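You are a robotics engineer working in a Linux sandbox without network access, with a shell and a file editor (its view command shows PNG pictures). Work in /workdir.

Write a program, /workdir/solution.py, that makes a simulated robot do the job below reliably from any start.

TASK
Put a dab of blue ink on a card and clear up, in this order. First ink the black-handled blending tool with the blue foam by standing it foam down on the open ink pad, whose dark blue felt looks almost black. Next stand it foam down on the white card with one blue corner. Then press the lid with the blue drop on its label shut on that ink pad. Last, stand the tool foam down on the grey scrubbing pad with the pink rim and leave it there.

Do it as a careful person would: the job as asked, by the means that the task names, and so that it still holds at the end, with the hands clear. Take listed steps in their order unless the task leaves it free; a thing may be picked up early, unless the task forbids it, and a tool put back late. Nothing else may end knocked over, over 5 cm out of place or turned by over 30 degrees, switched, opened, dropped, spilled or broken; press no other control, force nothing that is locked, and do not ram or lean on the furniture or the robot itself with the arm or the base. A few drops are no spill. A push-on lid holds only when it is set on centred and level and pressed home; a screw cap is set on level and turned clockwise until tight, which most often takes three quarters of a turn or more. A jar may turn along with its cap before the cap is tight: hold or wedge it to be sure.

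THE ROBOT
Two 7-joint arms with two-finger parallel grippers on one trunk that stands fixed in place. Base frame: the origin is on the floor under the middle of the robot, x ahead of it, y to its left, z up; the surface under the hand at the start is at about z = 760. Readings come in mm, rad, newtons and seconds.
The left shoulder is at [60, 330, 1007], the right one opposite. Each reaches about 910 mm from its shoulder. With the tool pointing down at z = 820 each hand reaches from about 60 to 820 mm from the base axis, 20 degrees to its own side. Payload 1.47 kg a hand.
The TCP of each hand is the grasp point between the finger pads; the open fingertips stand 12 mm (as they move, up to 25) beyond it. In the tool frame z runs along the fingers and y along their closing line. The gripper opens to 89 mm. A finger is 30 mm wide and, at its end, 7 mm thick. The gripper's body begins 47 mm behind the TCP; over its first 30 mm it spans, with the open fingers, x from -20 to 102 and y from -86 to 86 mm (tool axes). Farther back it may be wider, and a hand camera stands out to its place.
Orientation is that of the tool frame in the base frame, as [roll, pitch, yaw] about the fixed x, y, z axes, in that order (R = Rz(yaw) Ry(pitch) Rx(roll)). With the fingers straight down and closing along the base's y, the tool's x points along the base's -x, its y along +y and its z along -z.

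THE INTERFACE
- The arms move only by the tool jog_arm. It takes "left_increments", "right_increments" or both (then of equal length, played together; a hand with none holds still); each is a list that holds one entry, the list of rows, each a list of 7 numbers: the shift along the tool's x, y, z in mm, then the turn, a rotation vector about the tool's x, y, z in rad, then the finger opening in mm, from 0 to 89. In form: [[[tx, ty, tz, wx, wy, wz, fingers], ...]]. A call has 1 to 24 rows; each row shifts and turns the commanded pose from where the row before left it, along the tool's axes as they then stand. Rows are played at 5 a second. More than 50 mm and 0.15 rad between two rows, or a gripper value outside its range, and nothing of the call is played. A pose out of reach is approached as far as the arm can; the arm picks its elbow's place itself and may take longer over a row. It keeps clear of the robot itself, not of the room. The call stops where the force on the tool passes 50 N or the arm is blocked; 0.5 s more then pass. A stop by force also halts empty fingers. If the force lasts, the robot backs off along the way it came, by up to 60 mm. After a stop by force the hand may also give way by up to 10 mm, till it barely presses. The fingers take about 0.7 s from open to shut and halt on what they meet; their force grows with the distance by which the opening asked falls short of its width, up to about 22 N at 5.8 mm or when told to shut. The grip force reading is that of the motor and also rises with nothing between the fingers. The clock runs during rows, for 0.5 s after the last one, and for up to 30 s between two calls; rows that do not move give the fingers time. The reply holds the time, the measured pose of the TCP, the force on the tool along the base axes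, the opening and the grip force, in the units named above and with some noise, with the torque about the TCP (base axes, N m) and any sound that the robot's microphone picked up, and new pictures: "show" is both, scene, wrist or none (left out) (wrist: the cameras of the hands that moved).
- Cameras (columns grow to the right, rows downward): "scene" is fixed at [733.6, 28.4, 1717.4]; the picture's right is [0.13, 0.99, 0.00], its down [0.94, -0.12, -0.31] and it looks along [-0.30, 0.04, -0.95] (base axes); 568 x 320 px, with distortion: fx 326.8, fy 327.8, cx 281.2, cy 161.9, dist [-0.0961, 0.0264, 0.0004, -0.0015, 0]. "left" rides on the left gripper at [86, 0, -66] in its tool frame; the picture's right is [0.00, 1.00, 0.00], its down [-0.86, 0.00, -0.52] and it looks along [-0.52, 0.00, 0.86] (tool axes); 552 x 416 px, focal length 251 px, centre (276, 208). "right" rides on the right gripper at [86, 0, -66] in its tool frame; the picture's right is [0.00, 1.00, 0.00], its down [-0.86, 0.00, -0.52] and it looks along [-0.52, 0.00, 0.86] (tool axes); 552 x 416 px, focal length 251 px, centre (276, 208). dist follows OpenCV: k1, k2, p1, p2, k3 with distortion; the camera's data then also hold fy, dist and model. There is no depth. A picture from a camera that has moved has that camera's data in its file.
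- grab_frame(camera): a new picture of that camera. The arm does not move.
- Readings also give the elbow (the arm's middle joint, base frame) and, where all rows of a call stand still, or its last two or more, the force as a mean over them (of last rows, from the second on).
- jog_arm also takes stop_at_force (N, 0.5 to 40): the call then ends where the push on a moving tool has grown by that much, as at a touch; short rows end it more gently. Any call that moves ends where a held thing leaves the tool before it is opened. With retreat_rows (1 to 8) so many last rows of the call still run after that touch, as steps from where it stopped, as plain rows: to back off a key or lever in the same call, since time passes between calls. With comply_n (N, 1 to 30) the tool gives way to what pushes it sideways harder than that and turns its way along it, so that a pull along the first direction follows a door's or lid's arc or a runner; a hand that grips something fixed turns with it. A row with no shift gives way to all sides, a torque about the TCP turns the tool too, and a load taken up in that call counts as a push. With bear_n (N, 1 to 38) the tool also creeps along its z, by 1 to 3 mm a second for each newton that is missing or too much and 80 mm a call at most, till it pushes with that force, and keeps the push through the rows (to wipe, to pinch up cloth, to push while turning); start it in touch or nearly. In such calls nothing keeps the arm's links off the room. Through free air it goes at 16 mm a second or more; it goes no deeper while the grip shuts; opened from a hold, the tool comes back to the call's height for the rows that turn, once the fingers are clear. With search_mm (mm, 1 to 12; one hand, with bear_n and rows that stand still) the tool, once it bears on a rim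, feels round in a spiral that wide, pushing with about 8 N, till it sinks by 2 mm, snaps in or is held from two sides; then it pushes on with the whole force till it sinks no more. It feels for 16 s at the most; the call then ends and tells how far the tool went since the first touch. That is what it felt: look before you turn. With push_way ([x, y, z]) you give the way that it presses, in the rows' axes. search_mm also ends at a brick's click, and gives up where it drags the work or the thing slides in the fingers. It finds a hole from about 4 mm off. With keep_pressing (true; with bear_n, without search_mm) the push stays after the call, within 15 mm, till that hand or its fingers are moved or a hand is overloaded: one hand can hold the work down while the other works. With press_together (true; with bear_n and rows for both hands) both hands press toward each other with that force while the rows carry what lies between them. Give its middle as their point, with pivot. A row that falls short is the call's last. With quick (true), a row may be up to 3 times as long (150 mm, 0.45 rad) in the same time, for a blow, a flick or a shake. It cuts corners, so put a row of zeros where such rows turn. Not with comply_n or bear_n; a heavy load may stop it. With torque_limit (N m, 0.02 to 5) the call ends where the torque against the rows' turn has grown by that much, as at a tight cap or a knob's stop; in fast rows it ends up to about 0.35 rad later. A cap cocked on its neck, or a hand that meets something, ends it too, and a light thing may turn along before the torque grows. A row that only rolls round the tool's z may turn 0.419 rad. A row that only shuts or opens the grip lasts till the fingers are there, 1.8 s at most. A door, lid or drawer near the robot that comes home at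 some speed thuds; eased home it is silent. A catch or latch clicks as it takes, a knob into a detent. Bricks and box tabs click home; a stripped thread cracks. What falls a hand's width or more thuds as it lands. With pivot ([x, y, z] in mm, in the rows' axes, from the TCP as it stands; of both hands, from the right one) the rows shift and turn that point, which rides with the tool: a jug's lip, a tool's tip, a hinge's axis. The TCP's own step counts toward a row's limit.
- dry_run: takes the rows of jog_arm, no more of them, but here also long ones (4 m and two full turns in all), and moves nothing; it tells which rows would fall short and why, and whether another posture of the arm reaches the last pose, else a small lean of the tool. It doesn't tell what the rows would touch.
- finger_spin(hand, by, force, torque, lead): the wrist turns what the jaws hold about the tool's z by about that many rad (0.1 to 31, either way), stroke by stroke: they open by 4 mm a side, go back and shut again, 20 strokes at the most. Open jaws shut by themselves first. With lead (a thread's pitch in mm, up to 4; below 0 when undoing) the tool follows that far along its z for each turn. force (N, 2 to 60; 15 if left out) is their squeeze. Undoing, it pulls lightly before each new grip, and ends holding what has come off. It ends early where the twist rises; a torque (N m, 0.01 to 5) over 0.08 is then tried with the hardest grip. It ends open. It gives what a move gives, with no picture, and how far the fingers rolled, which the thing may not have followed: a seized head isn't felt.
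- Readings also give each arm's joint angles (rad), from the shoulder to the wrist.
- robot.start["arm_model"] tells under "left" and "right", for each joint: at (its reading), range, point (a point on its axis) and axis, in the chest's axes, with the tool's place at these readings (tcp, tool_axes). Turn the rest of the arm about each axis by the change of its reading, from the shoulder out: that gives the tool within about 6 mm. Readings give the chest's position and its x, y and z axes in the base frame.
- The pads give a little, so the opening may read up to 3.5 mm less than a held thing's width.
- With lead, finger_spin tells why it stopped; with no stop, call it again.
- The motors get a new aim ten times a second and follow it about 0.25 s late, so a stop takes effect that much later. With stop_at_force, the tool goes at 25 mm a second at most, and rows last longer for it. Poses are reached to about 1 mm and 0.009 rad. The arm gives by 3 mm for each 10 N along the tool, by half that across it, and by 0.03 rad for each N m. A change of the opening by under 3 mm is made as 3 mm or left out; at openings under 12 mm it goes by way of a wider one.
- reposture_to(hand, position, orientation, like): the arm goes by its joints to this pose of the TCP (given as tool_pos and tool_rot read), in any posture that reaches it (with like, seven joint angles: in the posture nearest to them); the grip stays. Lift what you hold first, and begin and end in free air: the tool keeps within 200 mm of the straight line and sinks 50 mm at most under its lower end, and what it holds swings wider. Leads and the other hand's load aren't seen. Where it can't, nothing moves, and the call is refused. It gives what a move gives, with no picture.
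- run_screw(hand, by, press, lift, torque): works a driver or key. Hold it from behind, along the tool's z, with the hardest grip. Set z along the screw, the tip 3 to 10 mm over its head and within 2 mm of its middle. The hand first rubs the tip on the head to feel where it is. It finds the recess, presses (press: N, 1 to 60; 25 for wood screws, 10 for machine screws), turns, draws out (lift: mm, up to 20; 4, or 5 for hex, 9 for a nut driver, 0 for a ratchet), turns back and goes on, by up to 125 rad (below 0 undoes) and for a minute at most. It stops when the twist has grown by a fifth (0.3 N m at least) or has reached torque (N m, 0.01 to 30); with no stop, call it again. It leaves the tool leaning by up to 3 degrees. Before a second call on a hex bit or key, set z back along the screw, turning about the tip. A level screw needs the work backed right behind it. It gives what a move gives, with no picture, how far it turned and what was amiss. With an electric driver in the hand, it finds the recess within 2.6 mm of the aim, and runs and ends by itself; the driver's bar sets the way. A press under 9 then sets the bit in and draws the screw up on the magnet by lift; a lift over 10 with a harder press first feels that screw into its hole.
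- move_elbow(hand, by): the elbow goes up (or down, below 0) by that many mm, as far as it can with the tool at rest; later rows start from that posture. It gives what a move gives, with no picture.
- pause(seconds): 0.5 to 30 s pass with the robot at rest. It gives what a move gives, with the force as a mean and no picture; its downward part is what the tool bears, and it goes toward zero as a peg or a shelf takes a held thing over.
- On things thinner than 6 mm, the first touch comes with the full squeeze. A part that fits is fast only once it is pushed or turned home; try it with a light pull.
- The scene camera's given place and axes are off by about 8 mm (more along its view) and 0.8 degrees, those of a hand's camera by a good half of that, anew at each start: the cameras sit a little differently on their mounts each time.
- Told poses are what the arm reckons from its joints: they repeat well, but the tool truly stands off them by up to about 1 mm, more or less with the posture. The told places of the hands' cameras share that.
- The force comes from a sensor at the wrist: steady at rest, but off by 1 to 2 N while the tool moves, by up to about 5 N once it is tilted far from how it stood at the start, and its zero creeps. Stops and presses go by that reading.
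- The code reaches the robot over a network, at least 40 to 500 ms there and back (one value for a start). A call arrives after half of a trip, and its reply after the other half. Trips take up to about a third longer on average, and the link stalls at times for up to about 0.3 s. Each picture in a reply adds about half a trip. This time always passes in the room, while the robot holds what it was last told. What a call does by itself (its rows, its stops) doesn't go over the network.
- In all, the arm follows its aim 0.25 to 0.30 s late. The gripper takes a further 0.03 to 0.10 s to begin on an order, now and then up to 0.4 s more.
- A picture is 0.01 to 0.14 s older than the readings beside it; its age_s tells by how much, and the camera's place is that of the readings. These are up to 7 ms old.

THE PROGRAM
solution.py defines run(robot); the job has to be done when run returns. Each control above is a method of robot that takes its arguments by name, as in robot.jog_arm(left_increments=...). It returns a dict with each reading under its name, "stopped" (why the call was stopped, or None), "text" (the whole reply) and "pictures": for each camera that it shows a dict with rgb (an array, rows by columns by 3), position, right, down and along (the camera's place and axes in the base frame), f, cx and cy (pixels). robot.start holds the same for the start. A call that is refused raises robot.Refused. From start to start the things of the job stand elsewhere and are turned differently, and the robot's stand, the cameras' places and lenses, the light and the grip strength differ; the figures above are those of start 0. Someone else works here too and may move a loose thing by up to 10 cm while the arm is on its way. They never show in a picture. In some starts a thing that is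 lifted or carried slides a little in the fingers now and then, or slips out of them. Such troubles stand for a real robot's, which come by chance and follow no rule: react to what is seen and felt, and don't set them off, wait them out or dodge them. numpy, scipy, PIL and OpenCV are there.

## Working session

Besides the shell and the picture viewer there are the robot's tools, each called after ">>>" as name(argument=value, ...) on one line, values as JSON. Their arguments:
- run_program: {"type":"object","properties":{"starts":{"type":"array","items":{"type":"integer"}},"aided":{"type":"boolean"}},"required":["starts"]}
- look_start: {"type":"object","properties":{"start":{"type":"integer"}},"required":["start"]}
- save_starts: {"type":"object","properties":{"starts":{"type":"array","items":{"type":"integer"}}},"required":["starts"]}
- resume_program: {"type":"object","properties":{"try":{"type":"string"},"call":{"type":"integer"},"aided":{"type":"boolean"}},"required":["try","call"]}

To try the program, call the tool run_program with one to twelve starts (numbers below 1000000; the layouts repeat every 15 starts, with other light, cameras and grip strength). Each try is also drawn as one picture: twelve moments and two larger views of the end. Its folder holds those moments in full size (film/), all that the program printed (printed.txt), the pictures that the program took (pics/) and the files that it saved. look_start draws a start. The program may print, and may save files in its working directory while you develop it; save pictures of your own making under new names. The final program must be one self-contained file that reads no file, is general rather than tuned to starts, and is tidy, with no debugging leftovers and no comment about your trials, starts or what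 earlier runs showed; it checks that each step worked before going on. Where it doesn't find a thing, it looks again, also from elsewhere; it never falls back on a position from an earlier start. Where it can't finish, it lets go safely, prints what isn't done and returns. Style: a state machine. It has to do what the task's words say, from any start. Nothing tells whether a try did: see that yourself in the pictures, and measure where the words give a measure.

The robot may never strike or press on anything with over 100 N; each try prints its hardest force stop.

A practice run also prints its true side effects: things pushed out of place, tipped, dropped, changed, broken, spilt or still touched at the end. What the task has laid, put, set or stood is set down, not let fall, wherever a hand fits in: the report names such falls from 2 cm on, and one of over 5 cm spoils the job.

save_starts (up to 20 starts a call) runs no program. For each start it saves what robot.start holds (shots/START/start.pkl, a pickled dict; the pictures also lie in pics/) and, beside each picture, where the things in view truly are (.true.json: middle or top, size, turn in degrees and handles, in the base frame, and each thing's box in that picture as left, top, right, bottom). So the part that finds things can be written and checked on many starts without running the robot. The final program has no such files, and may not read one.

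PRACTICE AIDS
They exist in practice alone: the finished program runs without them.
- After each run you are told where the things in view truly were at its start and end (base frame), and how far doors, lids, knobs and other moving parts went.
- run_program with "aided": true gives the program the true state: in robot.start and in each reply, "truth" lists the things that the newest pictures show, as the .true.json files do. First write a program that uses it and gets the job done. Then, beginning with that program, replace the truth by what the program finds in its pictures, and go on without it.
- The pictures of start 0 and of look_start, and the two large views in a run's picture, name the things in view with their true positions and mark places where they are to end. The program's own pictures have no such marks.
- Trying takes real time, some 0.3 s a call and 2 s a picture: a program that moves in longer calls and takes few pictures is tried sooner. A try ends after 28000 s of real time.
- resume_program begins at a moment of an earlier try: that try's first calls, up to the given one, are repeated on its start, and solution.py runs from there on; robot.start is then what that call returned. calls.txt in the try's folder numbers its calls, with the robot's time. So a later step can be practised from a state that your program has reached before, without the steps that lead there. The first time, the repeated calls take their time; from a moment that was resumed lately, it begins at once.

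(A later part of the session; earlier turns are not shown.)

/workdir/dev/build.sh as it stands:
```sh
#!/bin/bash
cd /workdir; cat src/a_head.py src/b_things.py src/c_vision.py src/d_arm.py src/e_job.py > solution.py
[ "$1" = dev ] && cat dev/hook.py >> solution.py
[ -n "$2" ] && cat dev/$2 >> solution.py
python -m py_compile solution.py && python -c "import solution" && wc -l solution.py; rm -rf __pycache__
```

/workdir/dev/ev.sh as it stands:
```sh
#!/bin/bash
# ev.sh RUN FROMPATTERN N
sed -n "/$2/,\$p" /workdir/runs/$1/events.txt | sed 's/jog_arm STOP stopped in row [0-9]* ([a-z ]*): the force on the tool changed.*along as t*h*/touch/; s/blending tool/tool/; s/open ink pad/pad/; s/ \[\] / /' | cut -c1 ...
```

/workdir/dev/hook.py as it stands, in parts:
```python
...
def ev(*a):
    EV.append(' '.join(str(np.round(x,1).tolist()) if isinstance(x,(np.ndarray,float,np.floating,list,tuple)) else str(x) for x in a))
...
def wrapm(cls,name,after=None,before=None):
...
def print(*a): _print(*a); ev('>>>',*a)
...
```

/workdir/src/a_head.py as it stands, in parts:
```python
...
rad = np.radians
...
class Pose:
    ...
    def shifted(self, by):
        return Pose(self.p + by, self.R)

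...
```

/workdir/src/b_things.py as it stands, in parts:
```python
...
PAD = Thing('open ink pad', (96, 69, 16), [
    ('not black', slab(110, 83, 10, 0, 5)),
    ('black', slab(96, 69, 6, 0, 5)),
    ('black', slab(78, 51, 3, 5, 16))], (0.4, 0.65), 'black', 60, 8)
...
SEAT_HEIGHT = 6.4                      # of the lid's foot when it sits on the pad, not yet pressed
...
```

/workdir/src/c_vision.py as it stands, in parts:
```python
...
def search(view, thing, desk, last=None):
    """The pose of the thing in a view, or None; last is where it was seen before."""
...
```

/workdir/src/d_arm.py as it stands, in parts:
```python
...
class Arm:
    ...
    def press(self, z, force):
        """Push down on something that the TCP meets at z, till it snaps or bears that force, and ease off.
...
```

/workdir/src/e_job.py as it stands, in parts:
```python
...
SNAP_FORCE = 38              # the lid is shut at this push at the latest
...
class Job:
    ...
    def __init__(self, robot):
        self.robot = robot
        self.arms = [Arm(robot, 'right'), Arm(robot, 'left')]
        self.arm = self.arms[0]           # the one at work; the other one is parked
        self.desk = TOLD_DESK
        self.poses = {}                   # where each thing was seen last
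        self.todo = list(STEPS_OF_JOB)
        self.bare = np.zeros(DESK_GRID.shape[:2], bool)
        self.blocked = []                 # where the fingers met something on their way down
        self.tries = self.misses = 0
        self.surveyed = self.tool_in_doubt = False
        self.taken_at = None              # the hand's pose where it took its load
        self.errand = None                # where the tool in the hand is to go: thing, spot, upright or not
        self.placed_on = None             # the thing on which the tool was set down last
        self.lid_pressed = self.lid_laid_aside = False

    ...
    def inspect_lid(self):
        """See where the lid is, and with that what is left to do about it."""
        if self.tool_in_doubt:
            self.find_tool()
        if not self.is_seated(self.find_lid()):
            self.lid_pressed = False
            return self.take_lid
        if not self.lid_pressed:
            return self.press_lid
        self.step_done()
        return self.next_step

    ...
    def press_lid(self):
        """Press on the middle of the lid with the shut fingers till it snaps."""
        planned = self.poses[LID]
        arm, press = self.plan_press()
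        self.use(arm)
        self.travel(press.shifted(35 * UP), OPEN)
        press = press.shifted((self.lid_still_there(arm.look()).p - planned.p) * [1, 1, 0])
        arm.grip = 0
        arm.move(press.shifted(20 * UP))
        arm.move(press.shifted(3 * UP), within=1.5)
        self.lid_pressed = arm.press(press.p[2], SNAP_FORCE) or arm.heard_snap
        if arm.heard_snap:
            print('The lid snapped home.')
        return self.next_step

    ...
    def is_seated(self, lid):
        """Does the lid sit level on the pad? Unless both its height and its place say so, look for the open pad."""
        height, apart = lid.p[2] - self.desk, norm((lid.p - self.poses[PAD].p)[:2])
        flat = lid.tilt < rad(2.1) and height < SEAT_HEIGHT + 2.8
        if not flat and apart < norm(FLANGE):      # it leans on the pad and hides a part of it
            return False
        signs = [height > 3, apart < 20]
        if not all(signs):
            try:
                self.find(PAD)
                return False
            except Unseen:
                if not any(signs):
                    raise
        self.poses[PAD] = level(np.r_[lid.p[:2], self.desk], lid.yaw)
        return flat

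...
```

```bash
cd /workdir && dev/ev.sh 039_start315007 survey 120
```

```text
survey r call 0 t 0.0 pic 0
   mount [-3.8, 2.9, 10.2] [-0.17, -0.44, -0.08] 760.0
   survey tool [795.4, -150.4, 778.7] tilt 99.0 err [1.5, 0.2, -0.8] 0.2 truetilt 99
   survey pad [664.4, 47.8, 760.0] tilt 0.0 err [-0.6, -0.2, 0.0] 0.0 truetilt 0
   survey card [739.7, -73.7, 760.0] tilt 0.0 err [0.4, -0.2, 0.0] 0.2 truetilt None
   survey lid [834.2, 101.6, 760.0] tilt 0.0 err [0.2, 0.6, 0.0] -0.1 truetilt 0
   survey scrubbing pad [577.1, -207.4, 760.0] tilt 0.0 err [0.1, 0.6, 0.0] 0.3 truetilt 0
inspect_tool r call 34 t 75.8 pic 12
   two views tool [795.4, -150.7, 780.3] tilt 99.8 err [1.4, -0.1, 0.8] 0.9 truetilt 99
take_tool r call 43 t 104.7 pic 15
   before grasp tool [795.5, -150.4, 780.3] tilt 99.8 err [1.6, 0.2, 0.8] 0.9 truetilt 99
   gripped right 17.7 yaw,lean [7.2, 52.0] off [0.1, -0.5, -0.0]
place_tool r call 48 t 115.0 pic 16
   in hand tool [666.4, 47.2, 792.6] tilt 1.9 err [1.4, -0.9, 0.6] 3.2 truetilt 1
      slid [-0.2, 0.2, -0.7] [0.3, 1.6, -0.3]
   follow pad [666.0, 49.0, 760.0] tilt 0.0 err [1.0, 1.0, 0.0] 0.5 truetilt 0
   call 55 touch [669.9, 26.8, 848.4] F [0.2, -0.1, 1.1] T [30.0, 30.0, 10.0] open 17.7
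   call 56 touch [670.0, 27.6, 847.7] F [0.0, 0.2, 1.3] T [100.0, 0.0, -20.0] open 17.1
   release at [666.5, 50.8, 776.0] tilt 0.5 yaw,lean [-80.3, 49.3] F [0.0, 0.2, 1.3] rel pad 
inspect_tool r call 58 t 135.1 pic 17
   two views tool [666.1, 48.3, 777.3] tilt 0.2 err [1.1, 0.3, 1.3] 0.0 truetilt 0
   follow pad [665.6, 47.1, 760.0] tilt 0.0 err [1.6, 0.1, 0.0] 0.0 truetilt 0
>>> Done: stand the tool on the ink pad
take_tool r call 67 t 149.7 pic 20
   before grasp tool [664.7, 47.8, 777.3] tilt 0.2 err [-0.3, -0.2, 1.3] 0.0 truetilt 0
   gripped right 16.8 yaw,lean [30.0, 24.0] off [0.3, -0.6, 0.7]
place_tool r call 72 t 159.4 pic 21
   in hand tool [751.9, -82.9, 794.3] tilt 1.9 err [-0.1, 2.1, 2.3] 1.6 truetilt 1
      slid [1.3, -1.6, -0.5] [1.8, -0.3, 0.8]
   follow card [740.8, -72.9, 760.0] tilt 0.0 err [1.6, 0.6, 0.0] 0.2 truetilt None
   call 77 touch [751.7, -85.9, 833.4] F [0.2, -0.2, 1.1] T [30.0, 10.0, 40.0] open 16.8
   call 78 touch [752.1, -86.3, 833.2] F [-0.1, -0.4, 1.4] T [-10.0, -20.0, 20.0] open 16.8
   release at [755.1, -84.6, 762.7] tilt 0.6 yaw,lean [30.7, 25.0] F [-0.1, -0.4, 1.4] rel pad 
inspect_tool r call 80 t 173.9 pic 22
   two views tool [754.1, -85.6, 762.7] tilt 0.0 err [1.1, 0.4, 1.7] 0.0 truetilt 0
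   follow card [740.3, -73.4, 760.0] tilt 0.0 err [1.3, 0.1, 0.0] 0.5 truetilt None
>>> Done: stand the tool on the card
inspect_lid r call 84 t 178.9 pic 24
   traced lid [835.3, 101.2, 760.0] tilt 0.0 err [1.3, 0.2, 0.0] -0.3 truetilt 0
take_lid r call 90 t 187.3 pic 26
   before grasp lid [834.8, 100.3, 760.0] tilt 0.0 err [0.8, -0.7, 0.0] -0.2 truetilt 0
   gripped left 68.7 yaw,lean [-64.2, 42.0] off [-0.9, 0.1, 0.4]
seat_lid l call 98 t 204.2 pic 27
   in hand lid [597.1, 54.3, 792.0] tilt 0.6 err [0.1, 0.3, -1.0] -0.1 truetilt 0
      slid [-1.9, 0.3, 0.4] [0.1, 0.4, 0.5]
   follow pad [664.0, 46.1, 760.0] tilt 0.0 err [0.0, -0.9, 0.0] 0.6 truetilt 0
   traced pad [665.1, 46.3, 759.8] tilt 0.0 err [1.1, -0.7, -0.2] 0.2 truetilt 0
   in hand lid [667.5, 43.6, 798.1] tilt 6.8 err [0.5, 0.6, -0.9] -0.5 truetilt 7
      slid [0.1, 0.0, -0.0] [0.0, 0.1, 0.0]
   release at [661.7, 51.6, 765.8] tilt 0.2 yaw,lean [-6.6, 41.7] F [-0.1, -1.2, -1.7] rel pad [-2.93, 5.15, 5.77]
inspect_lid l call 110 t 223.8 pic 29
   traced lid [662.8, 50.9, 765.9] tilt 0.2 err [0.8, -0.1, -0.1] 0.1 truetilt 0
press_lid l call 112 t 226.1 pic 30
   call 125 jog_arm STOP None heard: snap [663.3, 50.5, 803.3] F [-3.5, 1.3, 17.2] T [210.0, 220.0, -10.0] open 0.0
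   pressed True snap True
>>> The lid snapped home.
inspect_lid l call 127 t 250.8 pic 31
   traced lid [662.4, 50.8, 764.6] tilt 0.4 err [0.4, -0.2, -0.4] 0.1 truetilt 0
>>> Done: press the lid shut on the ink pad
inspect_tool l call 130 t 254.9 pic 32
   two views tool [753.0, -84.7, 761.7] tilt 0.7 err [0.0, 0.3, 0.7] 0.7 truetilt 0
take_tool l call 137 t 265.0 pic 35
   before grasp tool [753.0, -84.6, 761.7] tilt 0.7 err [0.0, 0.4, 0.7] 0.7 truetilt 0
   gripped left 16.8 yaw,lean [-30.0, 36.0] off [-0.2, 0.6, -0.2]
place_tool l call 142 t 275.3 pic 36
   in hand tool [578.7, -208.5, 794.8] tilt 0.7 err [0.7, 0.5, 3.8] 0.0 truetilt 1
      slid [0.9, -1.1, -2.2] [0.5, 0.3, 0.4]
   follow scrubbing pad [576.2, -208.2, 760.0] tilt 0.0 err [-0.8, -0.2, 0.0] 0.1 truetilt 0
   call 147 touch [575.6, -208.0, 845.5] F [-0.2, -1.4, 0.5] T [140.0, -80.0, 110.0] open 16.8
   release at [576.8, -208.4, 777.6] tilt 0.3 yaw,lean [-29.4, 36.3] F [-0.2, -1.4, 0.5] rel pad 
inspect_tool l call 149 t 286.4 pic 37
   two views tool [577.3, -209.7, 775.4] tilt 0.2 err [1.3, 0.3, 1.4] 0.2 truetilt 0
   follow scrubbing pad [577.8, -208.0, 760.0] tilt 0.0 err [0.8, 0.0, 0.0] 0.4 truetilt 0
>>> Done: leave the tool on the scrubbing pad
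finish r call 158 t 302.4 pic 39
>>> All done.
```

```bash
cd /workdir && dev/ev.sh 039_start360012 inspect_lid 100; grep -n mount runs/039_start360012/events.txt
```

```text
inspect_lid l call 82 t 167.2 pic 24
   traced lid [732.2, 150.4, 760.0] tilt 0.0 err [-1.8, -0.6, 0.0] -0.3 truetilt 0
take_lid l call 88 t 175.1 pic 26
   before grasp lid [732.7, 150.0, 760.0] tilt 0.0 err [-1.3, -1.0, 0.0] -0.4 truetilt 0
   gripped left 68.8 yaw,lean [-64.4, 24.0] off [0.3, -0.3, 0.6]
seat_lid l call 93 t 183.9 pic 27
   call 94 jog_arm STOP stopped in row 3 (left hand): the held thing left the tool; the commanded pose is now the measured one [735.8, 143.6, 816.8] F [-0.3, -0.2, -0.7] 
>>> seat_lid: the lid slipped out of the fingers
recover l call 95 t 186.5 pic 27
   release at [732.7, 149.7, 792.6] tilt 0.0 yaw,lean [-64.4, 24.0] F [-0.3, -0.1, -0.6] rel pad [-106.46, -62.37, 32.6]
inspect_lid l call 97 t 189.1 pic 27
   two views tool [641.0, -31.6, 760.5] tilt 1.0 err [-2.0, -0.6, -0.5] 1.0 truetilt 1
   traced lid [736.3, 150.1, 760.0] tilt 0.0 err [-1.7, -0.9, 0.0] -0.3 truetilt 0
take_lid l call 107 t 202.7 pic 31
   before grasp lid [736.5, 149.8, 760.0] tilt 0.0 err [-1.5, -1.2, 0.0] -0.4 truetilt 0
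   gripped left 68.8 yaw,lean [-65.4, 24.0] off [0.5, -1.0, 0.7]
seat_lid l call 112 t 213.0 pic 32
   in hand lid [543.5, 144.2, 792.6] tilt 0.8 err [-1.5, -0.8, -0.4] -0.1 truetilt 0
      slid [1.7, 0.5, 0.6] [-0.2, 0.5, 0.3]
   follow pad [611.8, 123.5, 760.0] tilt 0.0 err [-2.2, -0.5, 0.0] -1.0 truetilt 0
   traced pad [612.1, 123.4, 759.2] tilt 0.0 err [-1.9, -0.6, -0.8] -0.4 truetilt 0
   call 116 jog_arm STOP stopped in row 3 (left hand): the held thing left the tool; the commanded pose is now the measured one [620.2, 117.2, 821.1] F [0.1, 0.6, 0.4] T 
>>> seat_lid: the lid slipped out of the fingers
recover l call 117 t 219.8 pic 33
   release at [613.4, 121.4, 797.9] tilt 7.3 yaw,lean [-18.2, 20.2] F [0.7, 0.7, 0.4] rel pad [-2.19, 1.46, 37.88]
inspect_lid l call 119 t 222.4 pic 33
   two views tool [640.8, -31.8, 760.3] tilt 0.4 err [-2.2, -0.8, -0.7] 0.4 truetilt 1
   traced lid [579.1, 130.2, 771.2] tilt 10.6 err [0.1, -0.8, 1.2] -0.4 truetilt 10
take_lid l call 126 t 232.0 pic 36
   before grasp lid [579.1, 130.1, 770.1] tilt 10.5 err [0.1, -0.9, 0.1] -0.4 truetilt 10
   gripped left 68.8 yaw,lean [-13.9, 34.0] off [0.0, -0.4, 0.0]
seat_lid l call 132 t 242.0 pic 37
   in hand lid [545.2, 145.0, 792.3] tilt 0.4 err [-1.8, -1.0, 0.3] -0.2 truetilt 0
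      slid [2.0, 0.9, 1.5] [-0.5, 0.2, -0.2]
   follow pad [612.7, 121.6, 760.0] tilt 0.0 err [-2.3, -0.4, 0.0] 0.3 truetilt 0
   traced pad [613.5, 121.5, 759.1] tilt 0.0 err [-1.5, -0.5, -0.9] -0.3 truetilt 0
   in hand lid [612.2, 120.5, 797.8] tilt 7.2 err [-1.8, 0.5, -0.2] 0.1 truetilt 7
      slid [-0.0, 0.0, 0.0] [-0.1, 0.0, 0.0]
   call 140 touch [615.6, 125.9, 792.0] F [0.5, 0.2, 0.4] T [0.0, 100.0, -10.0] open 68.8
   release at [611.4, 127.0, 768.0] tilt 0.4 yaw,lean [-17.6, 23.4] F [0.5, 0.2, 0.4] rel pad [2.85, -4.8, 8.0]
inspect_lid l call 142 t 255.8 pic 39
   traced lid [608.7, 128.5, 767.7] tilt 1.2 err [-2.3, -0.5, 1.7] -0.6 truetilt 0
press_lid l call 144 t 258.3 pic 40
   call 157 jog_arm STOP None heard: snap [611.1, 126.9, 802.9] F [-3.1, 1.6, 19.5] T [100.0, 340.0, 10.0] open 0.0
   pressed True snap True
>>> The lid snapped home.
inspect_lid l call 159 t 278.5 pic 41
   traced lid [609.0, 128.4, 766.6] tilt 1.9 err [-2.0, -0.6, 1.6] -0.6 truetilt 0
>>> Done: press the lid shut on the ink pad
inspect_tool l call 162 t 283.1 pic 42
   two views tool [640.8, -29.8, 760.2] tilt 0.9 err [-2.2, 1.2, -0.8] 0.9 truetilt 1
take_tool r call 171 t 296.8 pic 45
   before grasp tool [641.1, -30.3, 760.2] tilt 0.9 err [-1.9, 0.7, -0.8] 0.9 truetilt 1
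   gripped right 17.2 yaw,lean [15.0, 0.0] off [0.3, -0.2, 0.1]
place_tool r call 179 t 310.1 pic 46
   in hand tool [571.3, -349.0, 793.9] tilt 1.5 err [0.3, 1.1, 0.9] 2.0 truetilt 1
      slid [2.3, 1.3, -1.2] [-0.7, 1.1, 0.0]
   follow scrubbing pad [569.7, -349.1, 760.0] tilt 0.0 err [-0.3, 0.9, 0.0] 1.2 truetilt 0
   call 184 touch [569.4, -348.8, 845.2] F [-0.2, -0.5, 0.6] T [50.0, 20.0, 0.0] open 16.8
   release at [569.9, -349.1, 775.2] tilt 0.2 yaw,lean [14.8, 1.5] F [-0.2, -0.5, 0.6] rel pad 
inspect_tool r call 186 t 321.4 pic 47
   two views tool [568.0, -347.9, 774.1] tilt 0.7 err [-1.0, 2.1, 0.1] 1.0 truetilt 0
   follow scrubbing pad [568.6, -348.7, 760.0] tilt 0.0 err [-1.4, 1.3, 0.0] 1.1 truetilt 0
>>> Done: leave the tool on the scrubbing pad
finish r call 192 t 331.4 pic 49
>>> All done.
2:   mount [-2.1, -1.9, -2.5] [0.24, 0.26, -0.13] 760.0
```

```bash
cd /workdir && sed -n 95,116p runs/038_start315007/calls.txt | cut -c1-420; cat runs/038_start315007/printed.txt; cat dev/card.py | head -40
```

```text
95 198.0 s grab_frame
96 199.5 s jog_arm
97 202.8 s jog_arm
98 204.4 s jog_arm
99 205.7 s jog_arm
100 208.8 s jog_arm
101 209.0 s grab_frame
102 211.0 s jog_arm
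103 211.2 s grab_frame
104 212.9 s jog_arm
105 214.2 s jog_arm
106 216.8 s jog_arm
107 219.6 s jog_arm
108 221.7 s jog_arm
109 223.4 s jog_arm
110 224.7 s jog_arm
111 227.1 s jog_arm
112 227.2 s grab_frame
113 228.8 s jog_arm
114 231.3 s jog_arm
115 231.5 s grab_frame
116 232.9 s jog_arm
Done: stand the tool on the ink pad
Done: stand the tool on the card
The lid snapped home.
Done: press the lid shut on the ink pad
Done: leave the tool on the scrubbing pad
All done.
import sys,glob,json,os,re,pickle
sys.path.insert(0,'/workdir')
import numpy as np, cv2
from PIL import Image
from multiprocessing import Pool
import solution as S
al=np.array([-0.517,0,0.856]); al/=np.linalg.norm(al)
LENS=S.Pose([86,0,-66],np.array([[0,1,0],np.cross(al,[0,1,0]),al]).T)
LAY={0:(689,26),1:(639,26),2:(689,-24),3:(689,-24),4:(739,-74),5:(689,-24),6:(689,-24),7:(739,-74),8:(739,-24),9:(639,-74),10:(739,-74),11:(689,-24),12:(639,-24),13:(739,26),14:(689,-24)}
def views(d,n=12):
    hue={}
    for f in sorted(glob.glob(d+'/pics/*.png'))[3:3+n]:
        j=json.load(open(f[:-4]+'.json')); j['rgb']=np.array(Image.open(f).convert('RGB')); h=f[-6:]
        v=S.View(j,LENS,89,np.zeros(6),hue.get(h)); hue[h]=v.hue
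        yield os.path.basename(f),v
def one(d):
    st=int(d.split('start')[-1]); c=np.array([*LAY[st%15],760.]); out=[]
    for name,v in views(d,45 if st==8003 else 12):
        for kind,p in (('white',S.level(c,-0.008)),('cream',S.level(c+[-19,489,0],-0.035))):
            m=S.Matcher(S.CARD,[v],p.p)
            px=v.project(p.p)
            if not (0<px[0]<552 and 0<px[1]<416): continue
            q=m.refine(p,S.SLIDE)
            if not m.accepts(q,0.9): continue
            g=np.dstack(np.meshgrid(np.arange(-74,74.),np.arange(-58,58.),1.))
            out.append(dict(start=st,name=name,kind=kind,dist=np.linalg.norm(q.p-v.eye.p),ok=S.is_right_one(v,S.CARD,q,False),plan=S.sample(v.rgb,v.project(q(g))),blu=S.sample(v.bluish,v.project(q(g))),hue=v.hue))
    return out
if __name__=='__main__':
    ds={}
    for p in ('016','017','021','027','029','032','033'):
        for d in glob.glob(f'/workdir/runs/{p}_*'): ds[d.split('start')[-1]]=d
    R=sum(Pool(4).map(one,list(ds.values())),[]); pickle.dump(R,open('/workdir/dev/card.pkl','wb'))
    for st in sorted({r['start'] for r in R}):
        w=[r for r in R if r['start']==st and r['kind']=='white']; c=[r for r in R if r['start']==st and r['kind']=='cream']
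        print(st,'white ok',sum(r['ok'] for r in w),'/',len(w),'cream ok',sum(r['ok'] for r in c),'/',len(c),end=' | ')
```

```bash
cd /workdir && grep -h "traced lid" runs/0[23]*/events.txt | grep "truetilt 0" | awk '{print}' | python -c "
import sys,re
import numpy as np
T=[]
for l in sys.stdin:
    m=re.search(r'lid \[([^\]]*)\] tilt ([\d.]+) err \[([^\]]*)\]',l)
    z=float(m.group(1).split(',')[2]); t=float(m.group(2)); e=float(m.group(3).split(',')[2])
    if z>762: T.append((t,z,e))
T=np.array(T); print(len(T)); print(np.sort(T[:,0])); print(np.sort(T[:,1]))
"; grep -h "traced lid" runs/0*/events.txt | grep -v "truetilt 0" | grep truetilt | cut -c1-150
```

```text
46
[0.2 0.3 0.3 0.3 0.3 0.3 0.4 0.4 0.4 0.4 0.5 0.5 0.5 0.5 0.5 0.5 0.5 0.5
 0.5 0.5 0.5 0.6 0.6 0.6 0.6 0.6 0.7 0.7 0.7 0.8 0.8 0.9 0.9 1.  1.  1.
 1.  1.  1.  1.1 1.1 1.1 1.1 1.2 1.5 1.9]
[764.4 764.6 764.8 765.  765.1 765.3 765.4 765.5 765.6 765.6 765.7 765.7
 765.7 765.8 765.9 765.9 766.  766.1 766.1 766.1 766.1 766.2 766.2 766.2
 766.3 766.4 766.5 766.6 766.6 766.6 766.7 766.8 766.8 766.8 766.8 766.8
 766.8 767.  767.1 767.1 767.2 767.2 767.4 767.7 767.7 767.7]
   traced lid [587.0, 101.5, 771.1] tilt 6.0 err [-1.0, -0.5, 1.1] -0.1 truetilt 7
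   traced lid [647.2, 121.7, 769.3] tilt 4.6 err [0.2, 1.7, 1.3] -0.5 truetilt 3
   traced lid [647.2, 123.1, 771.6] tilt 7.1 err [-0.8, 1.1, 0.6] -0.2 truetilt 6
   traced lid [648.8, 121.2, 769.3] tilt 4.4 err [-0.2, 2.2, 1.3] -0.5 truetilt 3
   traced lid [647.9, 121.5, 769.2] tilt 4.4 err [-0.1, 1.5, 1.2] 0.3 truetilt 3
   traced lid [647.1, 121.8, 769.2] tilt 4.5 err [0.1, 1.8, 1.2] -0.0 truetilt 3
   traced lid [646.9, 122.7, 769.3] tilt 4.6 err [-0.1, 1.7, 1.3] -0.4 truetilt 3
   traced lid [647.5, 123.1, 769.3] tilt 4.5 err [-0.5, 2.1, 1.3] -0.5 truetilt 3
   traced lid [693.8, 14.6, 770.6] tilt 12.9 err [0.8, 1.6, 0.6] -0.5 truetilt 14
   traced lid [685.3, 50.5, 772.5] tilt 10.3 err [1.3, -1.5, 0.5] -0.2 truetilt 11
   traced lid [589.1, 116.6, 768.3] tilt 3.9 err [0.1, -0.4, 0.3] 0.3 truetilt 3
   traced lid [589.7, 116.4, 768.3] tilt 3.6 err [0.7, -0.6, 0.3] -0.1 truetilt 3
   traced lid [590.3, 116.3, 768.1] tilt 3.4 err [0.3, -0.7, 0.1] 0.1 truetilt 3
   traced lid [589.8, 116.0, 768.0] tilt 3.4 err [0.8, -1.0, -0.0] 0.1 truetilt 3
   traced lid [549.6, 176.4, 768.9] tilt 10.3 err [0.6, -2.6, -0.1] 0.0 truetilt 10
   traced lid [590.6, 115.7, 768.2] tilt 3.5 err [0.6, -0.3, 0.2] -0.4 truetilt 3
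   traced lid [551.6, 174.9, 769.0] tilt 9.9 err [1.6, -2.1, 0.0] 0.0 truetilt 10
   traced lid [711.1, -10.3, 769.7] tilt 13.7 err [-0.9, 1.7, 0.7] -0.3 truetilt 14
   traced lid [712.0, -10.5, 769.4] tilt 12.9 err [0.0, 1.5, 0.4] -0.2 truetilt 14
   traced lid [711.8, -10.6, 769.4] tilt 12.7 err [-0.2, 1.4, 0.4] -0.2 truetilt 14
   traced lid [711.7, -10.5, 769.5] tilt 13.1 err [-0.3, 1.5, 0.5] -0.2 truetilt 14
   traced lid [711.9, -10.2, 769.4] tilt 12.9 err [-0.1, 1.8, 0.4] -0.1 truetilt 14
   traced lid [711.8, -10.4, 769.1] tilt 12.9 err [-0.2, 1.6, 0.1] -0.1 truetilt 14
   traced lid [711.8, -10.4, 769.6] tilt 13.0 err [-0.2, 1.6, 0.6] -0.2 truetilt 14
   traced lid [711.9, -10.5, 769.5] tilt 12.9 err [-0.1, 1.5, 0.5] -0.2 truetilt 14
   traced lid [711.9, -10.6, 769.5] tilt 12.9 err [-0.1, 1.4, 0.5] -0.2 truetilt 14
   traced lid [657.2, 154.1, 770.5] tilt 10.1 err [-0.8, -0.9, 1.5] -0.4 truetilt 10
   traced lid [657.8, 84.5, 769.4] tilt 13.6 err [-2.2, 0.5, 0.4] -0.1 truetilt 14
   traced lid [698.4, 66.1, 769.9] tilt 10.4 err [-0.6, 0.1, 0.9] 0.3 truetilt 10
   traced lid [698.6, 65.9, 769.8] tilt 10.5 err [-0.4, -0.1, 0.8] 0.4 truetilt 10
   traced lid [698.5, 66.0, 769.9] tilt 10.5 err [-0.5, -0.0, 0.9] 0.4 truetilt 10
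   traced lid [698.7, 65.8, 770.1] tilt 10.6 err [-0.3, -0.2, 1.1] 0.4 truetilt 10
   traced lid [698.5, 65.9, 769.6] tilt 10.6 err [-0.5, -0.1, 0.6] 0.4 truetilt 10
   traced lid [698.4, 65.8, 769.8] tilt 10.5 err [-0.6, -0.2, 0.8] 0.4 truetilt 10
   traced lid [698.6, 65.9, 769.8] tilt 10.4 err [-0.4, -0.1, 0.8] 0.4 truetilt 10
   traced lid [698.5, 66.0, 770.0] tilt 10.5 err [-0.5, -0.0, 1.0] 0.4 truetilt 10
   traced lid [698.5, 65.8, 769.7] tilt 10.3 err [-0.5, -0.2, 0.7] 0.4 truetilt 10
   traced lid [683.8, 94.4, 769.9] tilt 4.6 err [-1.2, -0.6, 1.9] -0.5 truetilt 3
   traced lid [684.4, 94.1, 769.9] tilt 3.6 err [-1.6, -0.9, 1.9] -0.3 truetilt 3
   traced lid [684.7, 94.8, 769.7] tilt 3.6 err [-1.3, -1.2, 1.7] -0.6 truetilt 3
   traced lid [685.1, 95.0, 769.4] tilt 3.9 err [-1.9, -1.0, 1.4] -0.3 truetilt 4
   traced lid [685.8, 95.2, 769.6] tilt 4.1 err [-1.2, -0.8, 1.6] -0.2 truetilt 4
   traced lid [685.3, 95.6, 769.7] tilt 3.5 err [-1.7, -0.4, 1.7] 0.0 truetilt 3
   traced lid [685.6, 96.3, 771.6] tilt 7.4 err [-1.4, -1.7, 1.6] -0.0 truetilt 7
   traced lid [687.1, 97.3, 771.3] tilt 6.5 err [-0.9, -0.7, 1.3] 0.4 truetilt 7
   traced lid [684.9, 96.7, 769.3] tilt 4.0 err [-1.1, -1.3, 1.3] 0.1 truetilt 4
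   traced lid [569.3, 84.5, 769.0] tilt 10.1 err [0.3, -0.5, 1.0] 0.3 truetilt 10
   traced lid [575.4, 83.0, 773.1] tilt 12.9 err [-0.6, 1.0, 1.1] 0.0 truetilt 13
   traced lid [575.5, 190.7, 768.0] tilt 14.1 err [2.5, -1.3, 0.0] -0.4 truetilt 14
   traced lid [581.9, 158.2, 769.7] tilt 13.9 err [1.9, -0.8, -0.3] 0.3 truetilt 14
   traced lid [589.9, 216.2, 768.6] tilt 9.6 err [0.9, -1.8, 0.6] -0.0 truetilt 10
   traced lid [611.0, 225.3, 769.8] tilt 9.9 err [-0.0, -0.7, -0.2] -0.1 truetilt 10
   traced lid [682.1, 117.2, 773.8] tilt 14.2 err [-1.9, -0.8, 0.8] -0.5 truetilt 14
   traced lid [616.5, 100.6, 770.3] tilt 11.0 err [1.5, -1.4, 0.3] -0.0 truetilt 11
   traced lid [790.7, 67.6, 763.5] tilt 3.1 err [-0.3, -0.4, 0.5] -0.2 truetilt 3
   traced lid [757.1, 95.8, 763.1] tilt 2.9 err [0.1, -0.2, 1.1] 0.1 truetilt 4
   traced lid [617.1, 169.4, 769.0] tilt 12.4 err [-0.9, -1.6, 1.0] -0.1 truetilt 13
   traced lid [560.6, 142.1, 769.7] tilt 10.1 err [0.6, -0.9, 0.7] 0.3 truetilt 10
   traced lid [647.5, 74.3, 774.0] tilt 13.5 err [-0.5, -0.7, 2.0] 0.1 truetilt 13
   traced lid [592.1, 57.9, 770.3] tilt 10.4 err [1.1, 0.9, 1.3] 0.2 truetilt 10
   traced lid [610.8, 98.8, 770.4] tilt 10.2 err [-2.2, -0.2, 0.4] 0.2 truetilt 11
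   traced lid [709.4, 117.2, 770.4] tilt 10.5 err [-0.6, -0.8, 1.4] 0.3 truetilt 10
   traced lid [579.1, 130.2, 771.2] tilt 10.6 err [0.1, -0.8, 1.2] -0.4 truetilt 10
```

```bash
cd /workdir && python - <<'EOF'
p='src/e_job.py'
s=open(p).read()
s=s.replace('''        flat = lid.tilt < rad(2.1) and height < SEAT_HEIGHT + 2.8
''','''        slack = 2 if self.lid_snapped else 1       # a snap tells more than a picture can
        flat = lid.tilt < slack * rad(2.5) and height < SEAT_HEIGHT + slack * 2.8
''')
s=s.replace("self.lid_pressed = self.lid_laid_aside = False","self.lid_pressed = self.lid_snapped = self.lid_laid_aside = False")
s=s.replace('''            self.lid_pressed = False
            return self.take_lid''','''            self.lid_pressed = self.lid_snapped = False
            return self.take_lid''')
s=s.replace('''        self.lid_pressed = arm.press(press.p[2], SNAP_FORCE) or arm.heard_snap
        if arm.heard_snap:
''','''        pushed = arm.press(press.p[2], SNAP_FORCE)
        self.lid_pressed, self.lid_snapped = pushed or arm.heard_snap, arm.heard_snap
        if self.lid_snapped:
''')
open(p,'w').write(s)
EOF
dev/build.sh && cp solution.py dev/solution_v4.py
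cat > solution.py <<'EOF'
def run(robot):
    s = robot.start
    print({k: s[k] for k in s if k.startswith('left_') and 'joint' not in k}, s.get('stopped'))
    print(s['text'][:200])
    for cam in ('left', 'scene'):
        r = robot.grab_frame(camera=cam)
        for t in r.get('truth', []):
            if 'blue ink pad' in t['name']:
                print(cam, t['name'], t['centre'], t.get('yaw'), t.get('tilt'))
EOF
```

```text
1409 solution.py
```

>>> resume_program(try="038_start315007", call=106, aided=true)

```text
start 315007: the program ran to its end; ended at 217 s after 2 calls; force stops 0; side effects: ink pad blue/cap is still touched; picture: runs/040_start315007/film.png
truly, at the start (base frame, mm): blending tool for blue ink middle [753.0, -156.0, 773.0], turned -84.0 degrees; blue ink pad middle [665.0, 48.0, 768.0], turned -7.0 degrees; white card with a blue corner middle [739.0, -74.0, 761.0], its own corners [[670.0, -19.0, 760.0], [669.0, -127.0, 760.0], [809.0, -128.0, 760.0], [809.0, -20.0, 760.0]], 100% lying open; stamp scrubbing pad middle [577.0, -208.0, 767.0], turned -161.0 degrees; blue foam pad middle [791.0, -151.0, 779.0], turned -84.0 degrees; ink roller middle [717.0, -520.0, 767.0], turned -90.0 degrees
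truly, at the end (base frame, mm): blending tool for blue ink middle [752.0, -87.0, 803.0], turned -163.0 degrees; white card with a blue corner middle [739.0, -74.0, 760.0], its own corners [[670.0, -19.0, 760.0], [669.0, -127.0, 760.0], [809.0, -128.0, 760.0], [809.0, -20.0, 760.0]], 100% lying open; stamp scrubbing pad middle [577.0, -208.0, 767.0], turned -161.0 degrees; blue ink pad lid middle [669.0, 43.0, 781.0], turned -6.0 degrees; blue foam pad middle [752.0, -86.0, 764.0], turned -163.0 degrees; yellow ink pad lid middle [954.0, 32.0, 772.0], turned -97.0 degrees; red ink pad lid middle [950.0, 155.0, 772.0], turned -79.0 degrees; teal ink pad lid middle [950.0, -90.0, 772.0], turned -87.0 degrees; white gift tag blank middle [885.0, 280.0, 761.0], its own corners [[846.0, 311.0, 760.0], [840.0, 257.0, 760.0], [925.0, 249.0, 760.0], [930.0, 302.0, 760.0]], 100% lying open; cream card middle [720.0, 415.0, 761.0], its own corners [[652.0, 471.0, 760.0], [648.0, 363.0, 760.0], [788.0, 358.0, 760.0], [792.0, 466.0, 760.0]], 100% lying open; black ink pad lid middle [954.0, -215.0, 772.0], turned -106.0 degrees; ink roller middle [717.0, -520.0, 767.0], turned -90.0 degrees; kraft gift tag blank middle [882.0, 370.0, 761.0], its own corners [[837.0, 393.0, 760.0], [842.0, 339.0, 760.0], [927.0, 347.0, 760.0], [922.0, 400.0, 760.0]], 100% lying open; embosser lever middle [717.0, -840.0, 875.0], turned to -0.0 degrees (shut 0.0, open 33.0); craft heat tool middle [746.0, -635.0, 785.0], turned -90.0 degrees; heat tool switch middle [805.0, -636.0, 815.0], turned to -12.0 degrees (shut -12.0, open 12.0)
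truly, parts that move: embosser lever turns from 0 (shut) to 33 (open) degrees: -0 at the start, -0 to -0 on the way, -0 at the end; heat tool switch turns from -12 (shut) to 12 (open) degrees: -12 at the start, -12 to -12 on the way, -12 at the end; rubber roller turns from 0 (shut) to 360 (open) degrees: 1.8 at the start, 1.8 to 1.8 on the way, 1.8 at the end; stamping platform lid turns from 0 (shut) to 171 (open) degrees: -0.5 at the start, -0.5 to -0.5 on the way, -0.5 at the end; tool stand turntable turns from 0 (shut) to 360 (open) degrees: -0 at the start, -0 to -0 on the way, -0 at the end
{'left_tool_pos': [668.9, 41.2, 798.5], 'left_tool_rot': [-3.016, -0.644, -0.19], 'left_force': [0.1, -1.3, -1.1], 'left_wrist_torque': [0.15, -0.07, 0.12], 'left_opening': 68.7, 'left_grasp_force': 22.6, 'left_elbow': [167.1, 84.0, 1136.1]} None
time: 216.8
left_tool_pos: [668.9, 41.2, 798.5]
left_tool_rot: [-3.016, -0.644, -0.19]
left_force: [0.1, -1.3, -1.1]
left_wrist_torque: [0.15, -0.07, 0.12]
left_opening: 68.7
left_grasp_force: 22.6
le
left blue ink pad [665.0, 47.0, 768.0] -7.0 0
left blue ink pad lid [669.0, 43.0, 781.0] -6.0 8
scene blue ink pad [665.0, 47.0, 768.0] -7.0 0
scene blue ink pad lid [669.0, 43.0, 781.0] -6.0 8
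```

>>> resume_program(try="038_start315007", call=107, aided=true)

```text
start 315007: the program ran to its end; ended at 220 s after 2 calls; force stops 0; side effects: ink pad blue/cap is still touched; picture: runs/041_start315007/film.png
truly, at the start (base frame, mm): blending tool for blue ink middle [753.0, -156.0, 773.0], turned -84.0 degrees; blue ink pad middle [665.0, 48.0, 768.0], turned -7.0 degrees; white card with a blue corner middle [739.0, -74.0, 761.0], its own corners [[670.0, -19.0, 760.0], [669.0, -127.0, 760.0], [809.0, -128.0, 760.0], [809.0, -20.0, 760.0]], 100% lying open; stamp scrubbing pad middle [577.0, -208.0, 767.0], turned -161.0 degrees; blue foam pad middle [791.0, -151.0, 779.0], turned -84.0 degrees; ink roller middle [717.0, -520.0, 767.0], turned -90.0 degrees
truly, at the end (base frame, mm): blending tool for blue ink middle [752.0, -87.0, 803.0], turned -163.0 degrees; blue ink pad middle [644.0, 36.0, 768.0], turned 5.0 degrees; white card with a blue corner middle [739.0, -74.0, 760.0], its own corners [[670.0, -19.0, 760.0], [669.0, -127.0, 760.0], [809.0, -128.0, 760.0], [809.0, -20.0, 760.0]], 100% lying open; stamp scrubbing pad middle [577.0, -208.0, 767.0], turned -161.0 degrees; blue ink pad lid middle [646.0, 39.0, 775.0], turned 5.0 degrees; blue foam pad middle [752.0, -86.0, 764.0], turned -163.0 degrees; yellow ink pad lid middle [954.0, 32.0, 772.0], turned -97.0 degrees; red ink pad lid middle [950.0, 155.0, 772.0], turned -79.0 degrees; teal ink pad lid middle [950.0, -90.0, 772.0], turned -87.0 degrees; white gift tag blank middle [885.0, 280.0, 761.0], its own corners [[846.0, 311.0, 760.0], [840.0, 257.0, 760.0], [925.0, 249.0, 760.0], [930.0, 302.0, 760.0]], 100% lying open; cream card middle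 [720.0, 415.0, 761.0], its own corners [[652.0, 471.0, 760.0], [648.0, 363.0, 760.0], [788.0, 358.0, 760.0], [792.0, 466.0, 760.0]], 100% lying open; ink roller middle [717.0, -520.0, 767.0], turned -90.0 degrees; black ink pad lid middle [954.0, -215.0, 772.0], turned -106.0 degrees; kraft gift tag blank middle [882.0, 370.0, 761.0], its own corners [[837.0, 393.0, 760.0], [842.0, 339.0, 760.0], [927.0, 347.0, 760.0], [922.0, 400.0, 760.0]], 100% lying open; embosser lever middle [717.0, -840.0, 875.0], turned to -0.0 degrees (shut 0.0, open 33.0); craft heat tool middle [746.0, -635.0, 785.0], turned -90.0 degrees
truly, parts that move: embosser lever turns from 0 (shut) to 33 (open) degrees: -0 at the start, -0 to -0 on the way, -0 at the end; heat tool switch turns from -12 (shut) to 12 (open) degrees: -12 at the start, -12 to -12 on the way, -12 at the end
{'left_tool_pos': [656.6, 43.1, 790.9], 'left_tool_rot': [3.131, -0.712, -0.117], 'left_force': [-7.2, -8.0, -0.7], 'left_wrist_torque': [0.09, -0.03, 0.23], 'left_opening': 68.7, 'left_grasp_force': 22.4, 'left_elbow': [194.1, 116.0, 1165.1]} stopped in row 10 (left hand): the force on the tool changed by as much as was asked; the commanded pose now lies on the row's line, as far along as the tool got
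time: 219.6
left_tool_pos: [656.6, 43.1, 790.9]
left_tool_rot: [3.131, -0.712, -0.117]
left_force: [-7.2, -8.0, -0.7]
left_wrist_torque: [0.09, -0.03, 0.23]
left_opening: 68.7
left_grasp_force: 22.4
l
left blue ink pad [651.0, 40.0, 768.0] -1.0 0
left blue ink pad lid [653.0, 42.0, 774.0] -1.0 0
scene blue ink pad [647.0, 39.0, 768.0] 2.0 0
scene blue ink pad lid [649.0, 41.0, 775.0] 2.0 2
```

>>> resume_program(try="038_start315007", call=108, aided=true)

```text
start 315007: the program ran to its end; ended at 222 s after 2 calls; force stops 0; side effects: none; picture: runs/042_start315007/film.png
truly, at the start (base frame, mm): blending tool for blue ink middle [753.0, -156.0, 773.0], turned -84.0 degrees; blue ink pad middle [665.0, 48.0, 768.0], turned -7.0 degrees; white card with a blue corner middle [739.0, -74.0, 761.0], its own corners [[670.0, -19.0, 760.0], [669.0, -127.0, 760.0], [809.0, -128.0, 760.0], [809.0, -20.0, 760.0]], 100% lying open; stamp scrubbing pad middle [577.0, -208.0, 767.0], turned -161.0 degrees; blue foam pad middle [791.0, -151.0, 779.0], turned -84.0 degrees; ink roller middle [717.0, -520.0, 767.0], turned -90.0 degrees
truly, at the end (base frame, mm): blending tool for blue ink middle [752.0, -87.0, 803.0], turned -163.0 degrees; white card with a blue corner middle [739.0, -74.0, 760.0], its own corners [[670.0, -19.0, 760.0], [669.0, -127.0, 760.0], [809.0, -128.0, 760.0], [809.0, -20.0, 760.0]], 100% lying open; stamp scrubbing pad middle [577.0, -208.0, 767.0], turned -161.0 degrees; blue ink pad lid middle [646.0, 46.0, 773.0], turned 7.0 degrees; blue foam pad middle [752.0, -86.0, 764.0], turned -163.0 degrees; yellow ink pad lid middle [954.0, 32.0, 772.0], turned -97.0 degrees; red ink pad lid middle [950.0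, 155.0, 772.0], turned -79.0 degrees; teal ink pad lid middle [950.0, -90.0, 772.0], turned -87.0 degrees; white gift tag blank middle [885.0, 280.0, 761.0], its own corners [[846.0, 311.0, 760.0], [840.0, 257.0, 760.0], [925.0, 249.0, 760.0], [930.0, 302.0, 760.0]], 100% lying open; cream card middle [720.0, 415.0, 761.0], its own corners [[652.0, 471.0, 760.0], [648.0, 363.0, 760.0], [788.0, 358.0, 760.0], [792.0, 466.0, 760.0]], 100% lying open; ink roller middle [717.0, -520.0, 767.0], turned -90.0 degrees; black ink pad lid middle [954.0, -215.0, 772.0], turned -106.0 degrees; kraft gift tag blank middle [882.0, 370.0, 761.0], its own corners [[837.0, 393.0, 760.0], [842.0, 339.0, 760.0], [927.0, 347.0, 760.0], [922.0, 400.0, 760.0]], 100% lying open; embosser lever middle [717.0, -840.0, 875.0], turned to -0.0 degrees (shut 0.0, open 33.0); craft heat tool middle [746.0, -635.0, 785.0], turned -90.0 degrees; heat tool switch middle [805.0, -636.0, 815.0], turned to -12.0 degrees (shut -12.0, open 12.0)
truly, parts that move: embosser lever turns from 0 (shut) to 33 (open) degrees: -0 at the start, -0 to -0 on the way, -0 at the end; heat tool switch turns from -12 (shut) to 12 (open) degrees: -12 at the start, -12 to -12 on the way, -12 at the end
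{'left_tool_pos': [657.1, 42.9, 791.2], 'left_tool_rot': [3.129, -0.71, -0.115], 'left_force': [-0.4, -1.8, -1.0], 'left_mean force': [-0.38, -1.71, -0.61], 'left_wrist_torque': [0.18, -0.14, 0.19], 'left_opening': 88.7, 'left_grasp_force': 0.1, 'left_elbow': [193.8, 117.0, 1166.0]} None
time: 221.7
left_tool_pos: [657.1, 42.9, 791.2]
left_tool_rot: [3.129, -0.71, -0.115]
left_force: [-0.4, -1.8, -1.0]
left_mean force: [-0.38, -1.71, -0.61]
left_wrist_torque: [0.18, -0.14, 0.19]
left_
left blue ink pad lid [646.0, 46.0, 773.0] 7.0 0
scene blue ink pad lid [646.0, 46.0, 773.0] 7.0 0
```

```bash
cd /workdir && cp dev/solution_v4.py solution.py
```

```text
(no output)
```

```bash
cd /workdir && cat > dev/x_under.py <<'EOF'

# ---- the pad (with the lid on it) is believed to be elsewhere
ONCE=[]
def off(job):
    if STATE_BEFORE[0]=='seat_lid' and not ONCE:
        ONCE.append(1); job.poses[PAD]=job.poses[PAD].shifted(np.array([-35,30,0])); print('STALE pad under lid')
STATE_BEFORE=['']
wrapm(Job,'seat_lid',after=lambda s,r: STATE_BEFORE.__setitem__(0,'seat_lid'))
wrapm(Job,'inspect_lid',before=off)
wrapm(Job,'is_seated',lambda s,r,l: ev('   is_seated',r,s.poses[PAD].p))
EOF
dev/build.sh dev x_under.py
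```

```text
1505 solution.py
```

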